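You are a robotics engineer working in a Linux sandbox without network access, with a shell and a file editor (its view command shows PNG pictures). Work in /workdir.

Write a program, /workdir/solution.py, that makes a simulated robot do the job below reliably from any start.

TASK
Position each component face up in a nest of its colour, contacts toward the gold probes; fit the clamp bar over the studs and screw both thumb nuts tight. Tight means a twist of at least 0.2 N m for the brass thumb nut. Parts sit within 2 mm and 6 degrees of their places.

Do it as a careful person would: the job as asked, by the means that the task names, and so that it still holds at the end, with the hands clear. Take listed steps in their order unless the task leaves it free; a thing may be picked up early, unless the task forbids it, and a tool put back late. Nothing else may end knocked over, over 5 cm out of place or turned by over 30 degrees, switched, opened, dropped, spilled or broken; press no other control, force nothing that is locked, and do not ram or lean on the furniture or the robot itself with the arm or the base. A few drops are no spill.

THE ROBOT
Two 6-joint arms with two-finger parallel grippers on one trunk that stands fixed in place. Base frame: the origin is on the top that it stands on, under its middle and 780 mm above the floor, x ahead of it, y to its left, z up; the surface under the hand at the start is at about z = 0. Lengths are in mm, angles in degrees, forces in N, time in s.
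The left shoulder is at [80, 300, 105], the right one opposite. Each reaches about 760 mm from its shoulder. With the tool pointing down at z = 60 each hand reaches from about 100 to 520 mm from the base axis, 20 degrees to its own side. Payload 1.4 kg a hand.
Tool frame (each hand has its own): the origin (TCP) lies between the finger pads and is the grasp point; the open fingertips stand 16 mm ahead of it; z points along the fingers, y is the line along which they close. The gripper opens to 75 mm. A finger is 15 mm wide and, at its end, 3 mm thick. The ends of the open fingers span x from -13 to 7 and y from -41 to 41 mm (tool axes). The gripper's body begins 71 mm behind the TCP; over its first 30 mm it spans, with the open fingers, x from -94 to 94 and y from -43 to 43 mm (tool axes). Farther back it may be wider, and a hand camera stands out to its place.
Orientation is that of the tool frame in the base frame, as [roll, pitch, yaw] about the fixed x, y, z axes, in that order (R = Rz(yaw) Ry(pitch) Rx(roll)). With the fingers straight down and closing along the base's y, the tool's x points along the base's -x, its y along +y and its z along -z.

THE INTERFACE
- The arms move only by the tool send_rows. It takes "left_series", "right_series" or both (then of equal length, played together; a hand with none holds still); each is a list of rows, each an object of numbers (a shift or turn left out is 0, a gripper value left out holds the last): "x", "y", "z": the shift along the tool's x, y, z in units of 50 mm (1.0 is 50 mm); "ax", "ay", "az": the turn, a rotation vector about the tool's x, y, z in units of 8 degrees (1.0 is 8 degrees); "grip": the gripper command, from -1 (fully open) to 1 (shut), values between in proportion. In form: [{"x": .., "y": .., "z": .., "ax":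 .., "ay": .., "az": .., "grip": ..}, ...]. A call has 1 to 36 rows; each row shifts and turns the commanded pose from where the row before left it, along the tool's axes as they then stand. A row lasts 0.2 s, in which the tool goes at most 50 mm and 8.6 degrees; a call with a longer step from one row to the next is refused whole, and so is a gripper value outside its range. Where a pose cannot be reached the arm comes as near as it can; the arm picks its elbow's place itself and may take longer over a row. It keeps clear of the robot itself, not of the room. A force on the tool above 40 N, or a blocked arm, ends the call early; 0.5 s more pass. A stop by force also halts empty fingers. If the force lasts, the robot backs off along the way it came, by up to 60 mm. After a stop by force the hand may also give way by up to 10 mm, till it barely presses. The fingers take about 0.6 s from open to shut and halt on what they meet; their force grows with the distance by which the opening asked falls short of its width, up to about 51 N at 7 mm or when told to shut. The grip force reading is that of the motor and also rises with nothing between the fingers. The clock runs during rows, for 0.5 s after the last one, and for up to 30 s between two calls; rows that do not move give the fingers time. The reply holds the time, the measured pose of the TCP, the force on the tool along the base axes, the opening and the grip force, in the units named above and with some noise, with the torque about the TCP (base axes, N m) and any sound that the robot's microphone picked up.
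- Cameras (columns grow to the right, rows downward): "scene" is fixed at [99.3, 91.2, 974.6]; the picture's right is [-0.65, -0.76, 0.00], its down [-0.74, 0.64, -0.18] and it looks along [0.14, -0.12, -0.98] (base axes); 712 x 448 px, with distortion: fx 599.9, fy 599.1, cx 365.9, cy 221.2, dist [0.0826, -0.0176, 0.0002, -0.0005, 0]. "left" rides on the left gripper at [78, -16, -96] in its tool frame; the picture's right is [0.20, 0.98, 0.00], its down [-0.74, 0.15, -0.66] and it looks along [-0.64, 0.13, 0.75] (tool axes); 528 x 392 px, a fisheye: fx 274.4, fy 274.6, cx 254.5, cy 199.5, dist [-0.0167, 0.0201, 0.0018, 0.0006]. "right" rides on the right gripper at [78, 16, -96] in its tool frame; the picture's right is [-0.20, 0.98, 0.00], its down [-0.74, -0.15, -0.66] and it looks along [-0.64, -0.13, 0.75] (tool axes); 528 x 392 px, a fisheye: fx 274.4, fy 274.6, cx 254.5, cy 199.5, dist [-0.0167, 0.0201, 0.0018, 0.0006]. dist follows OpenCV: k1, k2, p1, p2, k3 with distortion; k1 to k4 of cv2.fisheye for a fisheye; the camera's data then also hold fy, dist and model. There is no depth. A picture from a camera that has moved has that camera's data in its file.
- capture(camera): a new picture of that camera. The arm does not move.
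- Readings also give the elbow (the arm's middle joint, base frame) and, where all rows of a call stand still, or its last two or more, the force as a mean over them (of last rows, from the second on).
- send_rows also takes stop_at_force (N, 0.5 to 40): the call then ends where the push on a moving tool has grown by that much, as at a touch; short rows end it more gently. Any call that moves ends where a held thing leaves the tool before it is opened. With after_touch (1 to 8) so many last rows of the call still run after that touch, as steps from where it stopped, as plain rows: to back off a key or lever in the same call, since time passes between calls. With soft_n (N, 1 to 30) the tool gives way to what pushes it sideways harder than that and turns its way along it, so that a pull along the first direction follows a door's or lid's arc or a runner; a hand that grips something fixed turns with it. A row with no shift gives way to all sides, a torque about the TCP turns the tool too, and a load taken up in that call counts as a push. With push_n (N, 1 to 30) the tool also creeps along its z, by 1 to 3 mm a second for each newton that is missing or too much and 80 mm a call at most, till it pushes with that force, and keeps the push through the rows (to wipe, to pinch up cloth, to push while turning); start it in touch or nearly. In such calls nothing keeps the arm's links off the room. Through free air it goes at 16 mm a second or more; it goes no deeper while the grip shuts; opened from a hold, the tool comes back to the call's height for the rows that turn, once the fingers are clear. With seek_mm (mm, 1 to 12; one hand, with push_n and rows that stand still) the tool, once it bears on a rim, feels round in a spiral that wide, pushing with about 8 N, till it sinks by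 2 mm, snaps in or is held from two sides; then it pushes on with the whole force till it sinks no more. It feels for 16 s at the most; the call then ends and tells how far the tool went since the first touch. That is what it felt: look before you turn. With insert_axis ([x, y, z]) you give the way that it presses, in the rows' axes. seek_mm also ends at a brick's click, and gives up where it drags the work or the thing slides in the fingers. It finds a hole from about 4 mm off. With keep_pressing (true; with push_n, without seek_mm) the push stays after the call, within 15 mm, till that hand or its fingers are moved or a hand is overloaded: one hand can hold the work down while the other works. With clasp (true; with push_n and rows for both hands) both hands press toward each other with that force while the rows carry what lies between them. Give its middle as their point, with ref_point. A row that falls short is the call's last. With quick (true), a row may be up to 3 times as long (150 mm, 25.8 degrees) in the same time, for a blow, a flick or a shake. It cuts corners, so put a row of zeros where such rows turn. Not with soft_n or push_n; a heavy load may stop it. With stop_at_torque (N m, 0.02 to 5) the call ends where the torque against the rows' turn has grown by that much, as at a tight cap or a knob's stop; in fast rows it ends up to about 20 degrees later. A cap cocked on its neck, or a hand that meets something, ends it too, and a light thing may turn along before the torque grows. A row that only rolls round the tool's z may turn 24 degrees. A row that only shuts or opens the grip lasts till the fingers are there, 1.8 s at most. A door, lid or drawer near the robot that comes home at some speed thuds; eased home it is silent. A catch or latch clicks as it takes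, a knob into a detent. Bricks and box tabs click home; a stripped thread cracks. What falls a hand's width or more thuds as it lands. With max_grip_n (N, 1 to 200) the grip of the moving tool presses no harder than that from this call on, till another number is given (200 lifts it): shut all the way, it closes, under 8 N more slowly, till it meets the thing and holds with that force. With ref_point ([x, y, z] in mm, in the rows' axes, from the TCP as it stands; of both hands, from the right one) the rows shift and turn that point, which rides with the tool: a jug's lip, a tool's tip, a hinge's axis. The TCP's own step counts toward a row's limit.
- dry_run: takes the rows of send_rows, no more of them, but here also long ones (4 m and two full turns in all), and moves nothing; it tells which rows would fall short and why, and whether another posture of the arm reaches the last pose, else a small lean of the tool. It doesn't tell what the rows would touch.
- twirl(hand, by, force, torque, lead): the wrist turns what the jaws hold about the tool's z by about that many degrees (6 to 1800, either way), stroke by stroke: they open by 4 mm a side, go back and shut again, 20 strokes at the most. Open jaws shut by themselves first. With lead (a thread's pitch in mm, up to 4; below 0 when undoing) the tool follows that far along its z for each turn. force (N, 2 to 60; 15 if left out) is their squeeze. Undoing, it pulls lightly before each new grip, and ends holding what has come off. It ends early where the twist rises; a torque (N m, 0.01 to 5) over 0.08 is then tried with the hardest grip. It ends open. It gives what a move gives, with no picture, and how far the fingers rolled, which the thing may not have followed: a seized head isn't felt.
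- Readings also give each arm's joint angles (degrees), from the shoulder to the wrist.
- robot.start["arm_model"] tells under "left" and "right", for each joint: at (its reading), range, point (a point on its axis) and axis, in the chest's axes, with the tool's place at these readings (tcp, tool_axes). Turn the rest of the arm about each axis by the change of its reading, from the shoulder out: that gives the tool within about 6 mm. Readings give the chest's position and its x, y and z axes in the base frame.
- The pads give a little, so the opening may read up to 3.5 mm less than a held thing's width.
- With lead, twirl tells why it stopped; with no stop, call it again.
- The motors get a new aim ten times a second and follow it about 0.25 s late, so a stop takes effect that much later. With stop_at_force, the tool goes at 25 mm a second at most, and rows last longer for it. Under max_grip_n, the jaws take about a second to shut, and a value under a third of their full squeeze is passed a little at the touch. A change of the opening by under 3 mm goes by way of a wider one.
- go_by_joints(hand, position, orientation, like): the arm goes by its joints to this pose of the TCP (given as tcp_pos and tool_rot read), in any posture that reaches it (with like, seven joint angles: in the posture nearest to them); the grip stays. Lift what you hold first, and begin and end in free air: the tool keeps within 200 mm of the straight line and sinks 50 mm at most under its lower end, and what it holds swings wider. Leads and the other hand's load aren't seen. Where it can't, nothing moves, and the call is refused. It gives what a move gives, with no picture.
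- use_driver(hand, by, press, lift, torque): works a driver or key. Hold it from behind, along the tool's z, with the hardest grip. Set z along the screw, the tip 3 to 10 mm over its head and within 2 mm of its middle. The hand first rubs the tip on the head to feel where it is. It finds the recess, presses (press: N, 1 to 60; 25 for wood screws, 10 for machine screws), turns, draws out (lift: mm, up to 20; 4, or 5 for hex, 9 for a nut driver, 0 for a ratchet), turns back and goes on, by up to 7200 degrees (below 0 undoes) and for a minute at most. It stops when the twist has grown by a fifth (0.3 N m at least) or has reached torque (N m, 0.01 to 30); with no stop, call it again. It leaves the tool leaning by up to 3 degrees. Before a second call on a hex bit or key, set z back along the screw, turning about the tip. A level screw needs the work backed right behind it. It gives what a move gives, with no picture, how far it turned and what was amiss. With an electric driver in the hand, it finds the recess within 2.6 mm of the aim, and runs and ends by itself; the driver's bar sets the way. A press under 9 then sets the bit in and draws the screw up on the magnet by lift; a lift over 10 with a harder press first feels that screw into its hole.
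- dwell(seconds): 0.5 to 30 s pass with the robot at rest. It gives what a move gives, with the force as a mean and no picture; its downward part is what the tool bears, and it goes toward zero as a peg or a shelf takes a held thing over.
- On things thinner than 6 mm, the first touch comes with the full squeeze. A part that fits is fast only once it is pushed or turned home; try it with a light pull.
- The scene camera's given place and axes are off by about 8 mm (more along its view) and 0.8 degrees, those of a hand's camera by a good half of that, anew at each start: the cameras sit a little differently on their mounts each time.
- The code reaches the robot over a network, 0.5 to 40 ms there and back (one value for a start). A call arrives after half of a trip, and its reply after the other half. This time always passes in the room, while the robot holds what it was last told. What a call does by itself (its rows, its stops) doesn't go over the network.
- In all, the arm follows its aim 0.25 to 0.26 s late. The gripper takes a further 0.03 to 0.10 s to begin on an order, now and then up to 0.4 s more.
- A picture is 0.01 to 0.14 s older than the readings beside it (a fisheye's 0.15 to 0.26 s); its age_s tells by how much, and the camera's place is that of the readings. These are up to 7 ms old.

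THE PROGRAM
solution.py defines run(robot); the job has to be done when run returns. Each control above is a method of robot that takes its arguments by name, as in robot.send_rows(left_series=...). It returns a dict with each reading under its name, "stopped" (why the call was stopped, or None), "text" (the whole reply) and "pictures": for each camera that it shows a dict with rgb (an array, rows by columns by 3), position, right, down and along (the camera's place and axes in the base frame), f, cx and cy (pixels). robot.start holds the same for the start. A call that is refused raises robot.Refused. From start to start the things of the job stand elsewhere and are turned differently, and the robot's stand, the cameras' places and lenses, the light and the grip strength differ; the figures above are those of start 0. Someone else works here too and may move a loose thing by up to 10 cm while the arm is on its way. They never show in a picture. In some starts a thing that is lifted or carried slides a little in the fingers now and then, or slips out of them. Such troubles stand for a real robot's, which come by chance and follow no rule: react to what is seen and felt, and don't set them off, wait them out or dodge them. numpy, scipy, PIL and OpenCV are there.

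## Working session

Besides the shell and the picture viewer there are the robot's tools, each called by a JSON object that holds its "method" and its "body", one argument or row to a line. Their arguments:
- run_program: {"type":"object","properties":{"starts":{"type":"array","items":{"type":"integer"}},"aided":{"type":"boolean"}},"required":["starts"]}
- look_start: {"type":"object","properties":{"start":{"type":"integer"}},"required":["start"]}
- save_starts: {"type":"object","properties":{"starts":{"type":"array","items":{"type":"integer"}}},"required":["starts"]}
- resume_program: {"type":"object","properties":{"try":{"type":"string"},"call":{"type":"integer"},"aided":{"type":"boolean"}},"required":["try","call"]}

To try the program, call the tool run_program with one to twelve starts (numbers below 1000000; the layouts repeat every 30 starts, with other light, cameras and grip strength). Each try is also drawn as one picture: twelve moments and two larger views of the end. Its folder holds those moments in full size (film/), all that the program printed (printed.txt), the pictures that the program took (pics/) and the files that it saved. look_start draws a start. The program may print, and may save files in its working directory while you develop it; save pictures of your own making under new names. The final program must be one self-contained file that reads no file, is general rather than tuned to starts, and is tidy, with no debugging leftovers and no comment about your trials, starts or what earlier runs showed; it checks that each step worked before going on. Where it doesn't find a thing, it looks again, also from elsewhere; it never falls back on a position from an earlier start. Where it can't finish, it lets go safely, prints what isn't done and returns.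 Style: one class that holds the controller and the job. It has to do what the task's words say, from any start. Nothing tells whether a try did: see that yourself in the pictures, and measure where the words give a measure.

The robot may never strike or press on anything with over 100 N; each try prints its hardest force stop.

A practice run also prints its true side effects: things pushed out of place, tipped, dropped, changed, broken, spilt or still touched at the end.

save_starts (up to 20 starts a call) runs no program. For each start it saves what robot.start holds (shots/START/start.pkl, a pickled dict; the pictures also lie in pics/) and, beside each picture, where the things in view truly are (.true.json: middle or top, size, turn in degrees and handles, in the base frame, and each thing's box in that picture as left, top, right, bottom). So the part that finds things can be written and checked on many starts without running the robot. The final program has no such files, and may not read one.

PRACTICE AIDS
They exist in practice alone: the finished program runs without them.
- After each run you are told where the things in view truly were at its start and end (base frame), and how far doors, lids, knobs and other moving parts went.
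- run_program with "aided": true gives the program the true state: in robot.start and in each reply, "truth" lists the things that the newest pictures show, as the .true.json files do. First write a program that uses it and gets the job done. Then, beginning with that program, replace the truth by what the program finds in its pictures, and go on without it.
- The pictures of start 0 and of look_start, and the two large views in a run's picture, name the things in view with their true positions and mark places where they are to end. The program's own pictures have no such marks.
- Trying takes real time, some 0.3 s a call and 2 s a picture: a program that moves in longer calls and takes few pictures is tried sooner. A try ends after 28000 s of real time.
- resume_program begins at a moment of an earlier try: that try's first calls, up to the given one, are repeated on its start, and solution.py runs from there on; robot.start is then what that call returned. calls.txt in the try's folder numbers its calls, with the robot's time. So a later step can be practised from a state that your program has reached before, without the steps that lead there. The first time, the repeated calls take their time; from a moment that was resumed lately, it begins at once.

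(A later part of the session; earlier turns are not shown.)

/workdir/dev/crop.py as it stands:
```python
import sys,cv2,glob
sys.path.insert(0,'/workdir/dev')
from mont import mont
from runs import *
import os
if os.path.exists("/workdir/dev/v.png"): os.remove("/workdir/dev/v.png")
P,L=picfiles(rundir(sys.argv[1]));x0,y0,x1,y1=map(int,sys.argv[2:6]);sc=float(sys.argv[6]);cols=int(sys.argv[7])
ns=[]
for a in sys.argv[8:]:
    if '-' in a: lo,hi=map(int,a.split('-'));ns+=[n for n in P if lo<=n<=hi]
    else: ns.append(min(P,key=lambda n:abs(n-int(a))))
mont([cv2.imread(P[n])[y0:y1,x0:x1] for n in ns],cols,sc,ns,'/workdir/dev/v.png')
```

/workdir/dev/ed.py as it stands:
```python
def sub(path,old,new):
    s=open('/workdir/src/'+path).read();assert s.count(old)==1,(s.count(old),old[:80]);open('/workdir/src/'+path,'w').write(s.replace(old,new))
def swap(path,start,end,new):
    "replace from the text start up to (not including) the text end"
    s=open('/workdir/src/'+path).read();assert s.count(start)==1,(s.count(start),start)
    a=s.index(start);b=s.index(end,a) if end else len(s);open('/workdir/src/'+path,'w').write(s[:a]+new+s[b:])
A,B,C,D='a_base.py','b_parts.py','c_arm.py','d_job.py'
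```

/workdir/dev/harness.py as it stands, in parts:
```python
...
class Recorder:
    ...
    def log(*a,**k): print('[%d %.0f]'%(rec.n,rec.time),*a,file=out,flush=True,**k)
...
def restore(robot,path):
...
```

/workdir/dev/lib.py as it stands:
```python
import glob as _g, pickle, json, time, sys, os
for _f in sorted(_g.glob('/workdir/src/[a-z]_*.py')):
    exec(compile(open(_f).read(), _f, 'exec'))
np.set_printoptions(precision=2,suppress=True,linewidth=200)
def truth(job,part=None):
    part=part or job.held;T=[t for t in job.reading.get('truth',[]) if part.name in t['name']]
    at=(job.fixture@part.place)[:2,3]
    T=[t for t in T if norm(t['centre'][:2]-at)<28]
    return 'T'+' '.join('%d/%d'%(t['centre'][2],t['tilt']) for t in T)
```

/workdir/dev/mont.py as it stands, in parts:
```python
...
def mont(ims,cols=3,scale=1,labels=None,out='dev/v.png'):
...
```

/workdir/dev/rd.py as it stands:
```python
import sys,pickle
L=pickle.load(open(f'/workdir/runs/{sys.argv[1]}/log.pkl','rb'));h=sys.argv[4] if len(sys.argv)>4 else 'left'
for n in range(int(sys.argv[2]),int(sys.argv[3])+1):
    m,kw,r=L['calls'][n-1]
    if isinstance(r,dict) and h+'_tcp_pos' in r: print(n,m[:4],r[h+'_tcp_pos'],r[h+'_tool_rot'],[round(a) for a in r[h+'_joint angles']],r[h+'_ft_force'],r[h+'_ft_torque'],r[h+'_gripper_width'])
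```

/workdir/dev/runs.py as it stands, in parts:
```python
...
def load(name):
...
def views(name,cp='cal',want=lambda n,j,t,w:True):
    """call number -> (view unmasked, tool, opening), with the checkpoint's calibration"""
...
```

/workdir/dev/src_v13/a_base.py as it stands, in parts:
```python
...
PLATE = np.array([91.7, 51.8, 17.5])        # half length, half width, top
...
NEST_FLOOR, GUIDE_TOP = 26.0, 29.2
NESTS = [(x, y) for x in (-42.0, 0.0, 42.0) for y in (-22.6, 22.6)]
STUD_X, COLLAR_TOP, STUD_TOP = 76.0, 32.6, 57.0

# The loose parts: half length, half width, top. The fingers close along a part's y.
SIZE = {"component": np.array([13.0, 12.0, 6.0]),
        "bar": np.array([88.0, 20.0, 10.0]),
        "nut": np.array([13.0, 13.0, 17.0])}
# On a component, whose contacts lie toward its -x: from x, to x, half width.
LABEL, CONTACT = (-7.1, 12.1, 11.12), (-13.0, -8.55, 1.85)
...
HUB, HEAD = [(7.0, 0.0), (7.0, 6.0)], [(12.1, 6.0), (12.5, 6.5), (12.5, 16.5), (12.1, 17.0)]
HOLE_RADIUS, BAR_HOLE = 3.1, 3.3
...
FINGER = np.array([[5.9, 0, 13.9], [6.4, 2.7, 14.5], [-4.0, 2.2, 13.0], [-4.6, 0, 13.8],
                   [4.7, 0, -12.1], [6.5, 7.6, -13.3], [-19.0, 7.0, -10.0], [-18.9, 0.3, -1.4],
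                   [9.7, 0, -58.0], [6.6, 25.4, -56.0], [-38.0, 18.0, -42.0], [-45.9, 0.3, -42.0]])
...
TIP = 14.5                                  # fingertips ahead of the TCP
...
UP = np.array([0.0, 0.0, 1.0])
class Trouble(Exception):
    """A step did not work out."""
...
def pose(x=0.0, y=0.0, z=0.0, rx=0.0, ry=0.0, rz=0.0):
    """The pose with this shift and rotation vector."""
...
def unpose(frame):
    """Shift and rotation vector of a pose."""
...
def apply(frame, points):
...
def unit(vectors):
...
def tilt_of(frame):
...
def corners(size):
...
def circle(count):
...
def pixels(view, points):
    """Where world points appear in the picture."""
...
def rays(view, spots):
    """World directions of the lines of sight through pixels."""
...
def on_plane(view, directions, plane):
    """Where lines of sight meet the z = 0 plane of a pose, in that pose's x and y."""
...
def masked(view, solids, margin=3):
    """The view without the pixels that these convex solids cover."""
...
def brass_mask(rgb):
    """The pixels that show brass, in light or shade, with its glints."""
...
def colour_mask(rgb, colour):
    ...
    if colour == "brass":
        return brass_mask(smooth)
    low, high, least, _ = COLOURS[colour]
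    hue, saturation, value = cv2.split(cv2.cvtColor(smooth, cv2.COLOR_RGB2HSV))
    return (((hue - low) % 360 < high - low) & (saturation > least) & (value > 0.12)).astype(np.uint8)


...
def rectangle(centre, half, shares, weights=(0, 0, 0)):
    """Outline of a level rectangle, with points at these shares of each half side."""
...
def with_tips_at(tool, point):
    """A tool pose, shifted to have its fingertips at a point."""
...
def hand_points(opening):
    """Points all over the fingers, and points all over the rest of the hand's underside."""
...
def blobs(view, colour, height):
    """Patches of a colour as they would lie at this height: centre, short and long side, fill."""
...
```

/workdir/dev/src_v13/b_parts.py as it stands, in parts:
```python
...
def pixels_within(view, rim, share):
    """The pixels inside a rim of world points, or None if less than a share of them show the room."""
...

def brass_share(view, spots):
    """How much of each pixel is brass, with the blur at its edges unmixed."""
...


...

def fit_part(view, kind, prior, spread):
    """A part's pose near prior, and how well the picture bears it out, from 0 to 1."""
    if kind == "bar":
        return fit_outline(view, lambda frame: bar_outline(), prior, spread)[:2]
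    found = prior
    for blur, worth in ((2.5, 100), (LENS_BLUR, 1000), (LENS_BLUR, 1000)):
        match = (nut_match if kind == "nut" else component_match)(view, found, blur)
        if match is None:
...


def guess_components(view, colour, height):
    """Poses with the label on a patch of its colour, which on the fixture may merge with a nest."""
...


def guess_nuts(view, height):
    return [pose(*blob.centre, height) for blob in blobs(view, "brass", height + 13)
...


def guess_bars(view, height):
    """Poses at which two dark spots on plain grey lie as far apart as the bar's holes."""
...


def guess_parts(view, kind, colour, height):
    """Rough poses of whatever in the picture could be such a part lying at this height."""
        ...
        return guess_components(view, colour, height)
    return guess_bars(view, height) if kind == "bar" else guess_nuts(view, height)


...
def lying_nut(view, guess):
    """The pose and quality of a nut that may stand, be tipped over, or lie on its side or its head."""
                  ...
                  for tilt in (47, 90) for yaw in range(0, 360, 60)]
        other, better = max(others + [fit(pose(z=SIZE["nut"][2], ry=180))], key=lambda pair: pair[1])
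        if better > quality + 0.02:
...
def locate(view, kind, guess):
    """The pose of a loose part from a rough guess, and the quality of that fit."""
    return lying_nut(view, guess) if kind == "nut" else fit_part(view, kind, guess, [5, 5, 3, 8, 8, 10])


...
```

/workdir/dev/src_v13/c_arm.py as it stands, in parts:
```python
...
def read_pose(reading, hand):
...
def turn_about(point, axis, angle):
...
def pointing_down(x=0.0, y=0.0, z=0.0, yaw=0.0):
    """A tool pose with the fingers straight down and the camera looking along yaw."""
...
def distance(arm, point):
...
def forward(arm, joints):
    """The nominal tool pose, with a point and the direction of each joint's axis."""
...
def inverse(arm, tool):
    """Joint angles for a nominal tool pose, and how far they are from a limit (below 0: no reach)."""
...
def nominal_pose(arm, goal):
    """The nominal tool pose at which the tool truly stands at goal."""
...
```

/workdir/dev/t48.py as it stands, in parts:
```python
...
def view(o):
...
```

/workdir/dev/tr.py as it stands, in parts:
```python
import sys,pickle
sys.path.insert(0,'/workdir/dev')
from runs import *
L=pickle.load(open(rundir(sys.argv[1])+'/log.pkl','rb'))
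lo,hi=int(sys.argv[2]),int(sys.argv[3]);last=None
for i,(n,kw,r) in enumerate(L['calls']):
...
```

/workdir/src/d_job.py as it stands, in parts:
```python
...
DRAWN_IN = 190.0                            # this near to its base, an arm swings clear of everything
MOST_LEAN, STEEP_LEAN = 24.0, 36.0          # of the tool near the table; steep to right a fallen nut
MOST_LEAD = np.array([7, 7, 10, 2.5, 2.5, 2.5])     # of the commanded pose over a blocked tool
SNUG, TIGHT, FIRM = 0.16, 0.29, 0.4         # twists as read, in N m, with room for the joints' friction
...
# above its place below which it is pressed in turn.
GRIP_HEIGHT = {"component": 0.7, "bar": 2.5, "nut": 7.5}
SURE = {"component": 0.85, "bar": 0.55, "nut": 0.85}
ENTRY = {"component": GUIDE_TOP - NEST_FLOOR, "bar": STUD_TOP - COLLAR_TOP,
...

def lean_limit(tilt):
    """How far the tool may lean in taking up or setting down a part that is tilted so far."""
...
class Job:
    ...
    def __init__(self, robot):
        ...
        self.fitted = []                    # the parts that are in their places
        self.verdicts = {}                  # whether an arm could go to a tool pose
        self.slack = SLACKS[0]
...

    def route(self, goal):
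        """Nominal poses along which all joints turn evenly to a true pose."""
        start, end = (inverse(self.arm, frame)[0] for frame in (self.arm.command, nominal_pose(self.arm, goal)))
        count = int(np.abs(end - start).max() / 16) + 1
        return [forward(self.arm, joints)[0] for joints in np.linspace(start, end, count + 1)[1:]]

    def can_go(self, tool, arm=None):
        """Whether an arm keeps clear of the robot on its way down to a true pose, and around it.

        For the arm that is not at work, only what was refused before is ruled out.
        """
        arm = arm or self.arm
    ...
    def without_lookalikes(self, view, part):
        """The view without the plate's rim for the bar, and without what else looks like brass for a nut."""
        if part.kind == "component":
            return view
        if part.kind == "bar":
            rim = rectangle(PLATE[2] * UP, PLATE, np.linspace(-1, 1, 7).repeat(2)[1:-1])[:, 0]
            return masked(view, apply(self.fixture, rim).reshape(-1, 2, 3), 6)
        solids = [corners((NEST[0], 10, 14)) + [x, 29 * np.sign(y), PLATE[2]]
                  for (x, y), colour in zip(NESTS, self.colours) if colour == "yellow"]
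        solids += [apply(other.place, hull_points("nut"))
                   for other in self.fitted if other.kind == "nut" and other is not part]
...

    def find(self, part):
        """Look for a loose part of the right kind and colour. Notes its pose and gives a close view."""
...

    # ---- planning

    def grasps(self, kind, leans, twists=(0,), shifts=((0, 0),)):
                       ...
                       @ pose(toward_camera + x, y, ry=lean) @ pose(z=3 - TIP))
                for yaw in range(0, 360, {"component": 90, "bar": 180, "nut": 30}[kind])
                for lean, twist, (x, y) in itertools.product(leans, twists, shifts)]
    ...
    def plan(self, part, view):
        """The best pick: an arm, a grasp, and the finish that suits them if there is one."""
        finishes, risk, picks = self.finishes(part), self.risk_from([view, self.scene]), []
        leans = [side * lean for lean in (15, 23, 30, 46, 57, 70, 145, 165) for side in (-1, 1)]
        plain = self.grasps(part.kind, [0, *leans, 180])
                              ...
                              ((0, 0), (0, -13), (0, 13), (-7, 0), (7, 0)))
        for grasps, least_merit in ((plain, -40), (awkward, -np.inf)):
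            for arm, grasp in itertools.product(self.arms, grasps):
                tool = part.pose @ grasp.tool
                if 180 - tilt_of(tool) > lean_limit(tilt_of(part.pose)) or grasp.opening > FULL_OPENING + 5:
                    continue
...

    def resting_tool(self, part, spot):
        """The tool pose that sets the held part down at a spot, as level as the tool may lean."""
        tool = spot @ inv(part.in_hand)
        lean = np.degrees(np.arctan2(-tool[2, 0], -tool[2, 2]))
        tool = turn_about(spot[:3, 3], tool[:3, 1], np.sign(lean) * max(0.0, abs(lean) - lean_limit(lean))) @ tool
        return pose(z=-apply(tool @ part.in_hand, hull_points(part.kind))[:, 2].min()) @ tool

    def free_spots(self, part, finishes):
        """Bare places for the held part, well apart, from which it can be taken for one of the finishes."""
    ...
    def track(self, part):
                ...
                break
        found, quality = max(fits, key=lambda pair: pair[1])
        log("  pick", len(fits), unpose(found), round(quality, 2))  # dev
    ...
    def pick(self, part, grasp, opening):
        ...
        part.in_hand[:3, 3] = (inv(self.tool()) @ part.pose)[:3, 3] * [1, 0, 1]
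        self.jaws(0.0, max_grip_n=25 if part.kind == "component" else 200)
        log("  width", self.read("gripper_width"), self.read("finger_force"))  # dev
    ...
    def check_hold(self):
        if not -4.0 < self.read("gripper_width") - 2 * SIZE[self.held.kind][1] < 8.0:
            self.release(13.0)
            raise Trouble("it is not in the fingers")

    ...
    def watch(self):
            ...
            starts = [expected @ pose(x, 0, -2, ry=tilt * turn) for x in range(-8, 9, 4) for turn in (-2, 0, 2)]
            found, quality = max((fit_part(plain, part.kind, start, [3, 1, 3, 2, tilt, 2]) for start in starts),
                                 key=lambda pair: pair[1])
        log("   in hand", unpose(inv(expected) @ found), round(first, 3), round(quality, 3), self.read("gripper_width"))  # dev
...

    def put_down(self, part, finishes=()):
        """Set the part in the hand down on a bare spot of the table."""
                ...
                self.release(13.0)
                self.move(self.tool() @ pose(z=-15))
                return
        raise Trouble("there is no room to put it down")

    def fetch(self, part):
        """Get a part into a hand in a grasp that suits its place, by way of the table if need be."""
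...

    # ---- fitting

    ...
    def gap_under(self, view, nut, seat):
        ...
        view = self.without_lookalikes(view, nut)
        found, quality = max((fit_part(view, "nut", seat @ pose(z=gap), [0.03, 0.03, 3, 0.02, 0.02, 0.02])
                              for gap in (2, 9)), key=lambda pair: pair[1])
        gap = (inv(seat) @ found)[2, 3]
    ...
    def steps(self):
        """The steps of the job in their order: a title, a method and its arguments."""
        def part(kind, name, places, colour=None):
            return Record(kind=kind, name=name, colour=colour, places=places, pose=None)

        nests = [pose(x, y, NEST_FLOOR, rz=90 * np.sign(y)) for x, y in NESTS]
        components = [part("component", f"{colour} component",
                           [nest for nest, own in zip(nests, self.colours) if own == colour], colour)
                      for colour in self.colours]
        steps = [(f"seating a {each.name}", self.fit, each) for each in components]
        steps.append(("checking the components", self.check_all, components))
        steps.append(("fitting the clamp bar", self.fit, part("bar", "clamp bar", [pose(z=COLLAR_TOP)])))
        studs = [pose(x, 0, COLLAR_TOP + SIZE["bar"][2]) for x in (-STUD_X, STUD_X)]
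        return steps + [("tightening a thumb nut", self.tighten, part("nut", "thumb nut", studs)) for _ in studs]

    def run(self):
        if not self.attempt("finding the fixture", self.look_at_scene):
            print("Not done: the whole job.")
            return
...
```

```bash
cd /workdir; W=190 dev/lg 047_start62 135 160 "SYNC\|dry"; python3 dev/rd.py 047_start62 150 157 left; python3 dev/crop.py 047_start62 0 0 528 392 0.8 3 140-160; python3 dev/tr.py 047_start62 100 170 "blue component"; python3 - <<'E'
import pickle
L=pickle.load(open('/workdir/runs/047_start63/log.pkl','rb'))
for n in (165,168,169,170,171):
    r=L['calls'][n-1][2];print(n,r.get('left_tcp_pos'),[t for t in r.get('truth',[]) if 'offcut' in t['name']])
E
```

```text
[137 150]   lookout [399.77 202.22   2.06] left
[137 150]    cand [400.32 199.33  -1.24  -1.94  -1.34 -50.61] 0.99
[137 150]    cand [400.33 199.33  -1.26  -1.93  -1.35 -50.61] 0.99
[137 150]    cand [400.33 199.33  -1.26  -1.93  -1.34 -50.61] 0.99
[139 150]   plan [('l', 270, 23, 0, 0, 0, 7, 0.14, (12, 0.39), None, -13), ('l', 0, 0, 0, 0, 0, 24, 0.4, (61, 0.85), 20, -15), ('l', 270, 15, 0, 0, 0, 4, 0.16, (20, 0.46), None, -17), ('l', 
[140 150]   chosen ('l', 270, 23, 0, 0, 0, 7, 0.14, (12, 0.39), None, -13)
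[144 158]   pick 1 [399.78 197.36  -1.21   0.59  -1.   -50.02] 0.99
[147 161]   pick 1 [399.29 196.93  -1.01  -0.07  -0.36 -50.12] 0.99
[150 163]   pick 1 [399.49 198.09  -0.44   0.42  -0.03 -50.1 ] 0.99
[151 164]    settle [-0.52  1.   -0.69 -0.03  0.26  0.06]
[152 166]   width 25.3 23.4
[154 168]   spot [325. -15.   0.   0.   0. 150.]
[157 194]   blocked 0.0
[158 196]   lower [ 2.71  0.14 11.28] [0.2, 0.0, 0.7]
[159 197]   lower [-0.47 -0.98  0.41] [0.0, -0.3, -0.4]
151 send [397.9, 210.7, 19.2] [-178.5, -22.7, 39.1] [32, 13, 0, 122, 38, 112, -110] [0.0, 0.2, 0.6] [0.01, 0.0, 0.02] 38.9
152 send [397.3, 211.1, 17.3] [-178.1, -22.6, 39.0] [32, 14, 0, 122, 38, 112, -110] [0.7, -1.7, -0.4] [0.01, 0.0, 0.02] 25.3
153 send [396.9, 211.2, 92.1] [-177.8, -22.4, 39.0] [32, 7, 0, 111, 56, 112, -110] [-0.2, 1.1, -0.4] [-0.03, -0.03, -0.02] 25.3
155 send [327.2, 8.6, 92.9] [178.6, -22.3, -120.0] [32, 25, 0, 88, 68, 68, 92] [-0.5, 0.6, 0.5] [0.08, -0.01, -0.02] 25.3
156 dwel [327.7, 8.3, 92.9] [178.8, -22.4, -120.1] [32, 25, 0, 88, 68, 68, 92] [-0.1, 0.8, 0.6] [0.04, 0.02, -0.04] 25.3
100 [([250.0, 414.0, 7.0], -125.0, 0), ([331.0, 400.0, 7.0], -73.0, 0)]
165 None []
168 [279.1, -2.6, 92.5] []
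169 None []
170 [282.1, -1.8, 45.9] [{'name': 'wire offcut', 'centre': [446.0, -24.0, 82.0], 'size': [1.0, 14.0, 1.0], 'yaw': -115.0, 'tilt': 0, 'foot_top_z': [82.0, 82.0]}]
171 [282.0, -1.8, 45.9] [{'name': 'wire offcut', 'centre': [446.0, -24.0, 82.0], 'size': [1.0, 14.0, 1.0], 'yaw': -115.0, 'tilt': 0, 'foot_top_z': [82.0, 82.0]}]
```

View /workdir/dev/v.png

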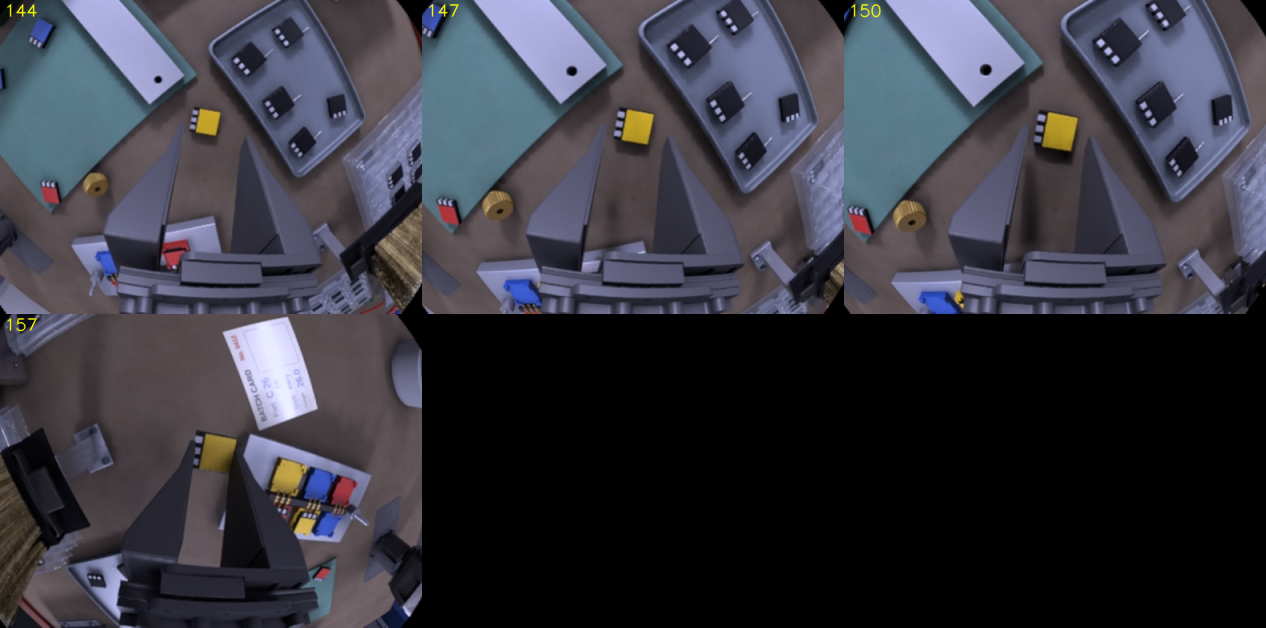

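```bash
cd /workdir/dev; cat > t_dip.py <<'E'
from lib import *
import glob
for d in sorted(glob.glob('/workdir/runs/%s*/log.pkl'%sys.argv[1])):
    L=pickle.load(open(d,'rb'));r=L['start'];o=[]
    for i,(m,kw,rep) in enumerate(L['calls']):
        if m=='send_rows':
            h='left' if 'left_series' in kw else 'right';f=read_pose(r,h);zs=[apply(f,TIP*UP)[2]]
            for row in kw[h+'_series']:
                f=f@pose(*np.array([row[k] for k in ('x','y','z','ax','ay','az')])*[50,50,50,8,8,8]);zs.append(apply(f,TIP*UP)[2])
            dip=min(zs[0],zs[-1])-min(zs)
            if dip>5: o.append((i+1,round(dip)))
        if isinstance(rep,dict) and 'left_tcp_pos' in rep: r=rep
    print(d.split('/')[3],o)
E
python3 t_dip.py 047
```

```text
047_start52 []
047_start60 []
047_start61 []
047_start62 [(155, 29)]
047_start63 []
047_start65 []
047_start66 [(192, 5)]
047_start67 []
047_start68 []
047_start69 []
047_start70 []
047_start72 []
```

```bash
cd /workdir/dev; python3 - <<'E'
from ed import *
swap(D,"    def route(self, goal):","    def can_go",'''    def route(self, goal):
        """Nominal poses along which the joints turn evenly to a true pose; the shoulder makes up for any dip."""
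        arm = self.arm
        start, end = (inverse(arm, frame)[0] for frame in (arm.command, nominal_pose(arm, goal)))
        way = np.linspace(start, end, int(np.abs(end - start).max() / 16) + 2)
        tips = [apply(forward(arm, joints)[0], TIP * UP) for joints in way]
        floor = min(tips[0][2], tips[-1][2])
        way[:, 1] -= np.degrees([max(floor - tip[2], 0.0) / distance(arm, tip) for tip in tips])
        return [forward(arm, joints)[0] for joints in way[1:]]

''')
E
python3 - <<'E'
from harness import *
L=pickle.load(open('/workdir/runs/047_start62/log.pkl','rb'));j=restore(None,'/workdir/runs/047_start62/cp_cal.pkl');j.arm=j.arms[0]
j.reading=L['calls'][155][2];goal=j.tool();j.arm.command=read_pose(L['calls'][152][2],'left')
print(np.array([apply(f,TIP*UP) for f in j.route(goal)]).T)
E
```

```text
[[392.38 382.03 370.37 358.08 345.88 334.49 324.62 316.98 312.15 310.53 312.26 317.13 324.67]
 [211.91 205.96 196.81 184.29 168.55 150.01 129.31 107.21  84.53  62.08  40.67  21.02   3.67]
 [ 78.15  77.62  77.21  76.99  76.95  77.    77.05  77.08  77.16  77.38  77.76  78.26  79.5 ]]
```

```bash
cd /workdir; cat > dev/ins.py <<'E'
import sys,glob,re,collections
C=collections.Counter()
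for pre in sys.argv[1:]:
  for f in sorted(glob.glob('/workdir/runs/%s*/out.txt'%pre)):
    kind=None
    for blk in re.split(r'\n(?=\[\d+ \d+\] +(?:width|FIT))',open(f).read()):
        if 'FIT' in blk[:24]: kind=blk.split('\n')[0].split()[-1];prev=blk;continue
        a=blk.count('AIM')
        if a:
            C[kind,a]+=1
            if a>=3:
                print(f.split('/')[3],kind,blk.split()[0],'held',re.findall(r'held \[(.*?)\]',blk)[:1],'|',' '.join('(%.1f %.1f %.1f)%s'%(*map(float,m[0].split()),m[1]) for m in re.findall(r'at \[(.*?)\] .*T(\S*)',blk)[::2]))
print(sorted(C.items()))
E
python3 dev/ins.py 039 041 046 047
```

```text
046_start41 component [106 held ['0.46 0.15 2.11'] | (-0.8 -0.5 4.2)31/6 (-2.5 -0.6 3.3)30/4 (-0.8 -0.7 1.8)30/5 (0.5 -0.1 0.4)31/6
046_start47 component [361 held ['-1.9  -0.4  -0.26'] | (-1.2 1.5 3.2)33/2 (-0.2 -0.8 1.5)31/2 (-1.1 -1.1 3.4)33/2 (-0.7 1.1 3.0)32/1 (-0.1 -0.6 0.8)30/2
046_start47 component [462 held ['1.61 0.44 1.14'] | (-0.9 -1.1 3.2)33/14 (0.4 -0.5 3.2)33/14 (1.0 -0.8 3.3)33/14 (-0.5 -1.1 3.1)33/14 (-0.6 1.3 3.3)33/14 (0.6 -0.2 3.3)33/14
046_start49 component [255 held ['-2.11  0.08  0.8 '] | (-0.4 -0.5 2.2)31/1 (-1.5 0.2 2.2)31/2 (-1.4 0.1 2.3)31/2 (-0.3 -0.9 2.4)31/1 (-1.8 0.1 2.4)31/2 (-1.5 -0.4 2.5)32/1
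047_start60 bar [426 held [] | (-1.1 -0.1 25.5)62/2 (-1.0 -1.0 25.7)62/1 (-1.0 -0.9 27.2)62/2 (2.8 -0.6 27.6)62/3 (0.8 -1.1 27.5)62/3 (-2.7 -0.7 33.8)62/4
047_start72 component [50 held [' 0.81  0.2  -1.46'] | (0.9 -0.1 1.5)30/2 (1.4 0.2 1.8)31/2 (1.5 0.2 1.7)30/2 (0.8 0.3 1.7)30/2 (1.1 0.2 1.7)30/3 (1.4 0.1 1.7)31/2
[(('bar', 1), 29), (('bar', 2), 1), (('bar', 4), 1), (('component', 1), 185), (('component', 2), 2), (('component', 3), 2), (('component', 4), 3), (('nut', 1), 59), (('nut', 2), 1)]
```

```bash
cd /workdir/dev; rm -rf src_v13; cp -r ../src src_v13; python3 - <<'E'
from ed import *
sub(A,'''# The loose parts: half length, half width, top. The fingers close along a part's y.
SIZE = {"component": np.array([13.0, 12.0, 6.0]),
''','''# The loose parts: half length, half width, top. The fingers close along a part's y.
# A component that lies upturned is plain black and does not show which way is its length.
SIZE = {"component": np.array([13.0, 12.0, 6.0]),
        "upturned": np.array([12.5, 12.5, 6.5]),
''')
sub(A,'''        return brass_mask(smooth)
''','''        return brass_mask(smooth)
    if colour == "black":
        return (smooth.max(-1) + 2 * np.ptp(smooth, axis=-1) < 0.7 * np.median(smooth.max(-1))).astype(np.uint8)
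''')
swap(B,"def brass_share(","def fit_part(",'''def colour_share(view, spots, colour):
    """How much of each pixel has this colour, with the blur at its edges unmixed."""
    (left, top), (right, bottom) = spots.min(0), spots.max(0) + 1
    light = view.light[top:bottom, left:right]
    mask = colour_mask(view.rgb, colour)[top:bottom, left:right]
    disc = cv2.getStructuringElement(cv2.MORPH_ELLIPSE, (5, 5))
    inner, outer = cv2.erode(mask, disc), cv2.erode(1 - mask, disc)
    own, other = (cv2.GaussianBlur(light * region[..., None], (0, 0), 2)
                  / (cv2.GaussianBlur(region * 1.0, (0, 0), 2)[..., None] + 1e-9) for region in (inner, outer))
    share = ((light - other) * (own - other)).sum(-1) / (((own - other) ** 2).sum(-1) + 1e-9)
    return np.clip(share, inner, 1 - outer)[spots[:, 1] - top, spots[:, 0] - left]


def covering(view, spots, blur):
    """A function that tells how much of each of these pixels a convex solid at some pose covers."""
    ways = circle(32)[:, :2].T
    reaches = spots @ ways

    def cover(frame, points):
        outside = (reaches - (pixels(view, apply(frame, points)) @ ways).max(0)).max(1)
        return (1 - erf(outside / blur / np.sqrt(2))) / 2

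    return cover


def nut_match(view, around, blur):
    """A function that tells how the pixels near a pose differ from a nut at some pose."""
    radius, _, top = SIZE["nut"]
    drums = [np.concatenate([circle(32) * r + z * UP for r, z in rims]) for rims in (HUB, HEAD)]
    rim = apply(around, top * 0.6 * UP) + circle(16) @ view.pose[:3, :3].T * (radius + 6)
    spots = pixels_within(view, rim, 0.3)
    if spots is None:
        return None
    face = pose(z=top * (apply(inv(around), view.pose[:3, 3])[2] > 0))
    seen, cover = colour_share(view, spots, "brass"), covering(view, spots, blur)
    middle = norm(on_plane(view, rays(view, spots), around @ face), axis=1) < 2 * HOLE_RADIUS
    if middle.any():
        light = view.light[spots[middle, 1], spots[middle, 0]].mean(-1)
        seen[middle] *= np.clip(1.6 * light / (np.percentile(light, 70) + 1e-6) - 0.4, 0, 1)

    def match(frame):
        body = np.maximum(*(cover(frame, drum) for drum in drums))
        return (seen - body * (1 - cover(frame @ face, circle(16) * HOLE_RADIUS))) * 2

    return match


def upturned_match(view, around, blur):
    """A function that tells how the pixels near a pose differ from an upturned component at some pose."""
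    spots = pixels_within(view, apply(around, corners(SIZE["upturned"] + [6, 6, 0])), 0.6)
    if spots is None:
        return None
    seen, cover = colour_share(view, spots, "black"), covering(view, spots, blur)
    return lambda frame: (seen - cover(frame, corners(SIZE["upturned"]))) * 2


''')
sub(B,'''(nut_match if kind == "nut" else component_match)(view, found, blur)''','''{"component": component_match, "upturned": upturned_match, "nut": nut_match}[kind](view, found, blur)''')
swap(B,"def guess_nuts(","def guess_bars","")
sub(B,'''    return guess_bars(view, height) if kind == "bar" else guess_nuts(view, height)
''','''    if kind == "bar":
        return guess_bars(view, height)
    return [pose(*blob.centre, height) for blob in blobs(view, colour, height + 0.75 * SIZE[kind][2])
            if 17 < blob.short and blob.long < 45]
''')
sub(B,'''    return lying_nut(view, guess) if kind == "nut" else fit_part(view, kind, guess, [5, 5, 3, 8, 8, 10])
''','''    if kind == "upturned":
        return best_fit(fit_part(view, kind, guess @ pose(rz=yaw), [5, 5, 1, 1, 1, 15]) for yaw in (0, 30, 60))
    return lying_nut(view, guess) if kind == "nut" else fit_part(view, kind, guess, [5, 5, 3, 8, 8, 10])
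''')
sub(B,"def guess_components(",'''def best_fit(fits):
    return max(fits, key=lambda fit: fit[1])


def guess_components(''')
sub(B,'''max(others + [fit(pose(z=SIZE["nut"][2], ry=180))], key=lambda pair: pair[1])''','''best_fit(others + [fit(pose(z=SIZE["nut"][2], ry=180))])''')
sub(D,"max(fits, key=lambda pair: pair[1])","best_fit(fits)")
sub(D,'''max((fit_part(plain, part.kind, start, [3, 1, 3, 2, tilt, 2]) for start in starts),
                                 key=lambda pair: pair[1])''','''best_fit(fit_part(plain, part.kind, start, [3, 1, 3, 2, tilt, 2]) for start in starts)''')
sub(D,'''max((fit_part(view, "nut", seat @ pose(z=gap), [0.03, 0.03, 3, 0.02, 0.02, 0.02])
                              for gap in (2, 9)), key=lambda pair: pair[1])''','''best_fit(fit_part(view, "nut", seat @ pose(z=gap), [0.03, 0.03, 3, 0.02, 0.02, 0.02])
                                  for gap in (2, 9))''')
sub(D,'part("nut", "thumb nut", studs))','part("nut", "thumb nut", studs, "brass"))')
E
python3 - <<'E'
from lib import *
for lean in (-38,38):
    t=pointing_down(0,0,0.7+3+38/12)@pose(ry=lean)@pose(z=3-TIP)
    print(lean,[apply(t,p)[:,2].min().round(1) for p in hand_points(30)], apply(t,[78,0,-80]), np.degrees(np.arctan2(-t[2,0],-t[2,2])), apply(t,FINGER)[[0,3,4,7]][:,[0,2]].round(1).tolist())
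E
```

```text
-38 [np.float64(0.6), np.float64(22.3)] [-117.8     0.     30.95] 38.000000000000014 [[-3.2, 1.3], [5.0, 7.9], [-18.2, 22.6], [7.0, 28.7]]
38 [np.float64(2.2), np.float64(6.9)] [ -5.13   0.   126.99] -37.99999999999999 [[-6.1, 8.6], [2.2, 2.2], [10.8, 28.4], [22.8, 5.4]]
```

```bash
cd /workdir/dev; python3 - <<'E'
from ed import *
sub(D,'''MOST_LEAN, STEEP_LEAN = 24.0, 36.0          # of the tool near the table; steep to right a fallen nut
''','''MOST_LEAN, STEEP_LEAN = 24.0, 36.0          # of the tool near the table; steep to right a fallen part
EDGE_LEAN = 47.0                            # toward the camera, to stand an upturned component on its edge
''')
sub(D,'{"component": 0.7, "bar"','{"component": 0.7, "upturned": 0.0, "bar"')
sub(D,'{"component": 0.85, "bar"','{"component": 0.85, "upturned": 0.8, "bar"')
sub(D,'''        self.verdicts = {} ''','''        self.upturned = make_part("upturned", "upturned component", [], "black")    # if one was lost
        self.verdicts = {} ''')
sub(D,'''def lean_limit(''','''def make_part(kind, name, places, colour=None):
    """A part with the places, in the fixture's frame, of which it is to take one."""
    return Record(kind=kind, name=name, colour=colour, places=places, pose=None)


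def lean_limit(''')
swap(D,"        def part(kind, name, places","    def run(self)",'''        nests = [pose(x, y, NEST_FLOOR, rz=90 * np.sign(y)) for x, y in NESTS]
        studs = [pose(x, 0, COLLAR_TOP + SIZE["bar"][2]) for x in (-STUD_X, STUD_X)]
        components = [make_part("component", f"{colour} component",
                                [nest for nest, own in zip(nests, self.colours) if own == colour], colour)
                      for colour in self.colours]
        bar = make_part("bar", "clamp bar", [pose(z=COLLAR_TOP)])
        nuts = [make_part("nut", "thumb nut", studs, "brass") for _ in studs]
        return [*((f"seating a {each.name}", self.fit, each) for each in components),
                ("checking the components", self.check_all, components),
                ("fitting the clamp bar", self.fit, bar),
                *(("tightening a thumb nut", self.tighten, nut) for nut in nuts)]

''')
sub(D,'''        if part.kind == "component":
            return view
        if part.kind == "bar":
            rim = rectangle(PLATE[2] * UP, PLATE, np.linspace(-1, 1, 7).repeat(2)[1:-1])[:, 0]
            return masked(view, apply(self.fixture, rim).reshape(-1, 2, 3), 6)
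''','''        if part.kind == "bar":
            rim = rectangle(PLATE[2] * UP, PLATE, np.linspace(-1, 1, 7).repeat(2)[1:-1])[:, 0]
            return masked(view, apply(self.fixture, rim).reshape(-1, 2, 3), 6)
        if part.kind != "nut":
            return view
''')
swap(D,"    def find(self, part):","    # ---- planning",'''    def could_lie(self, part, frame):
        """Whether a pose is within reach and, as much else is black, near where an upturned part was lost."""
        in_reach = min(distance(arm, frame[:3, 3]) for arm in self.arms) < 520
        return in_reach and (part.kind != "upturned" or norm((frame - part.pose)[:2, 3]) < 160)

    def find(self, part):
        """Look for a loose part of the right kind and colour. Notes its pose and gives a close view, or None."""
        for hint in (each for each in self.lookouts(part) if self.could_lie(part, each)):
            for last in (False, True):
                spot = hint[:3, 3]
                view = self.look_down_on(spot)
                log("  lookout", spot, self.arm.hand)  # dev
                hint = min((each for each in self.visible(view, part, hint) if self.could_lie(part, each)),
                           key=lambda frame: norm(frame[:3, 3] - spot), default=None)
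                if hint is None:
                    break
                if last or norm(hint[:3, 3] - spot) < 40:
                    part.pose = hint
                    self.align_scene(part)
                    return view
        return None

''')
sub(D,'{"component": 90, "bar": 180, "nut": 30}[kind]','{"bar": 180, "nut": 30}.get(kind, 90)')
sub(D,'''        finishes, risk, picks = self.finishes(part), self.risk_from([view, self.scene]), []
''','''        finishes = self.finishes(part) if part.places else []
        risk, limit, picks = self.risk_from([view, self.scene]), lean_limit(tilt_of(part.pose)), []
''')
sub(D,'''        for grasps, least_merit in ((plain, -40), (awkward, -np.inf)):
''','''        steep = self.grasps(part.kind, [STEEP_LEAN] if part.kind == "upturned" else [])
        for grasps, most_lean, least_merit in ((steep, STEEP_LEAN + 2, -25), (plain, limit, -40),
                                               (awkward, limit, -np.inf)):
''')
sub(D,"> lean_limit(tilt_of(part.pose)) or grasp","> most_lean or grasp")
swap(D,"    def resting_tool(","        return pose(z=-apply(tool",'''    def resting_tool(self, part, spot):
        """The tool pose that sets the held part down at a spot, as level as the tool may lean, or on its edge."""
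        tool = spot @ inv(part.in_hand)
        lean = np.degrees(np.arctan2(-tool[2, 0], -tool[2, 2]))
        on_edge = part.kind == "upturned" and abs(lean + STEEP_LEAN) < 1
        wanted = EDGE_LEAN if on_edge else np.clip(lean, -lean_limit(lean), lean_limit(lean))
        tool = turn_about(spot[:3, 3], tool[:3, 1], lean - wanted) @ tool
''')
sub(D,'max_grip_n=25 if part.kind == "component" else 200','max_grip_n=200 if part.kind in ("bar", "nut") else 25')
sub(D,'''    def put_down(self''','''    def tip_over(self, part):
        """Sweep the fingertips across a part that stands on its edge, so that it falls on what was its top."""
        top, way = apply(part.pose, SIZE[part.kind][2] / 2 * UP) + 4 * UP, unit(part.pose[:3, 2] * [1, 1, 0])
        start, end = (with_tips_at(pointing_down(yaw=self.yaw()), top + length * way) for length in (-22, 12))
        self.travel(start, opening=10.0)
        self.nudge(start, stride=15.0)
        self.nudge(end, stride=6.0)

    def put_down(self''')
sub(D,'''                self.move(self.tool() @ pose(z=-15))
''','''                self.move(self.tool() @ pose(z=-15))
                if part.kind == "upturned" and tilt_of(part.pose) > 60:
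                    self.tip_over(part)
''')
swap(D,"    def fetch(self","    # ---- fitting",'''    def take(self, part, view):
        """Pick up a part that a view shows. Tells whether the grasp suits its place; else it is put down again."""
        for _ in range(ATTEMPTS):
            pick = self.plan(part, view)
            self.use(pick.arm)
            if self.can_go(part.pose @ pick.grasp.tool):
                break
        else:
            raise Trouble("it lies where no hand can take it")
        symmetric = part.kind != "component"
        spin = pose(rz=pick.grasp.yaw * symmetric)
        part.pose = part.pose @ spin
        self.pick(part, inv(spin) @ pick.grasp.tool, pick.grasp.opening)
        if pick.finish:
            part.place = pick.finish.place @ pose(rz=pick.finish.grasp.yaw * symmetric)
        else:
            self.put_down(part, pick.finishes)
        return pick.finish is not None

    def fetch(self, part):
        """Get a part into a hand in a grasp that suits its place, by way of the table if need be."""
        for _ in range(ATTEMPTS):
            found, view = part, self.find(part)
            if view is None and part.kind == "component" and self.upturned.pose is not None:
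                found, view = self.upturned, self.find(self.upturned)
            if view is None:
                raise Trouble("it was not found")
            if self.take(found, view):
                return
        raise Trouble("no grasp was found that suits its place")

''')
sub(D,'''            self.release(13.0)
            raise Trouble("it is not in''','''            if self.held.kind == "component":
                self.upturned.pose = self.tool() @ self.held.in_hand
            self.release(13.0)
            raise Trouble("it is not in''')
E
cat > t_up.py <<'E'
import runs,lib
from lib import *
from mont import mont
name=sys.argv[1];ns=[int(a) for a in sys.argv[3:]];at=np.array(eval(sys.argv[2]))
j,V=runs.views(name,want=lambda n,*a:n in ns);ims=[]
for n in V:
    v=V[n].view;im=(v.rgb.clip(0,1)**.6*255).astype(np.uint8)[...,::-1].copy();m=colour_mask(v.rgb,'black')
    im=cv2.resize(im,None,fx=3,fy=3);c=cv2.findContours(cv2.resize(m,None,fx=3,fy=3,interpolation=0),1,1)[0];cv2.drawContours(im,c,-1,(255,0,255),1)
    for g in guess_parts(v,'upturned','black',2.):
        f,q=locate(v,'upturned',g);print(n,g[:2,3],unpose(f),round(q,2))
        cv2.polylines(im,[cv2.convexHull((pixels(v,apply(f,corners(SIZE['upturned'])))*3+1).astype(np.int32))],True,(0,255,0),1)
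    x,y=(pixels(v,np.r_[at,3.])*3).astype(int);ims.append(np.pad(im,((200,200),(200,200),(0,0)))[y:y+400,x:x+400])
mont(ims,3,1,list(V),'v.png')
E
python3 t_up.py 046_start54 "[286,86]" 307 311 739
```

```text
307 [412.39  45.83] [407.47  44.98   2.33   7.84  -3.25   5.05] 0.6
307 [468.11 148.26] [468.6  147.48  -1.23  -1.16   0.93   0.2 ] 0.8
307 [414.72 149.27] [411.82 148.26   0.24   0.79  -5.18   6.3 ] 0.69
307 [286.93  84.92] [291.66  83.78  -3.44   1.38   2.98  -1.48] 0.76
307 [198.35  38.06] [197.36  35.06  -0.78   3.56   2.32  -2.86] 0.13
307 [150.37  43.47] [147.43  41.79  -2.65  -0.22  -4.42  37.33] 0.13
307 [279.12 331.12] [279.12 331.12   2.     0.     0.     0.  ] 0.0
311 [471.    52.67] [476.98  47.7   -0.58  -1.22   3.47 -19.05] 0.72
311 [416.09  95.93] [414.76  95.32  -0.3    1.65  -0.93   0.93] 0.63
311 [470.08 147.64] [471.26 147.58  -1.15  -0.8    2.54   4.08] 0.7
311 [416.46 148.59] [415.11 147.62  -0.06  -0.48  -1.35   3.98] 0.65
311 [292.68  82.9 ] [297.2   82.02  -3.46  -1.03   4.02  -6.18] 0.61
311 [205.77  39.52] [206.99  35.87  -5.07   4.37   0.68  30.94] 0.09
311 [157.01  43.7 ] [156.81  39.87  -4.77   1.    -1.41  56.02] 0.11
311 [273.14 284.69] [273.14 284.69   2.     0.     0.     0.  ] 0.0
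739 [469.71  55.66] [479.59  49.47  -4.5    2.92   2.92  70.05] 0.79
739 [412.57  48.56] [412.74  45.47  -0.71   4.86  -2.43   8.07] 0.81
739 [414.74  99.49] [411.65  98.84   0.4   -1.83  -4.03  -2.38] 0.78
739 [286.76  87.11] [289.58  85.29  -2.39  -0.4   -1.9   -4.55] 0.8
739 [195.82  38.17] [194.19  33.06   1.41   2.52   0.38  -3.15] 0.2
```

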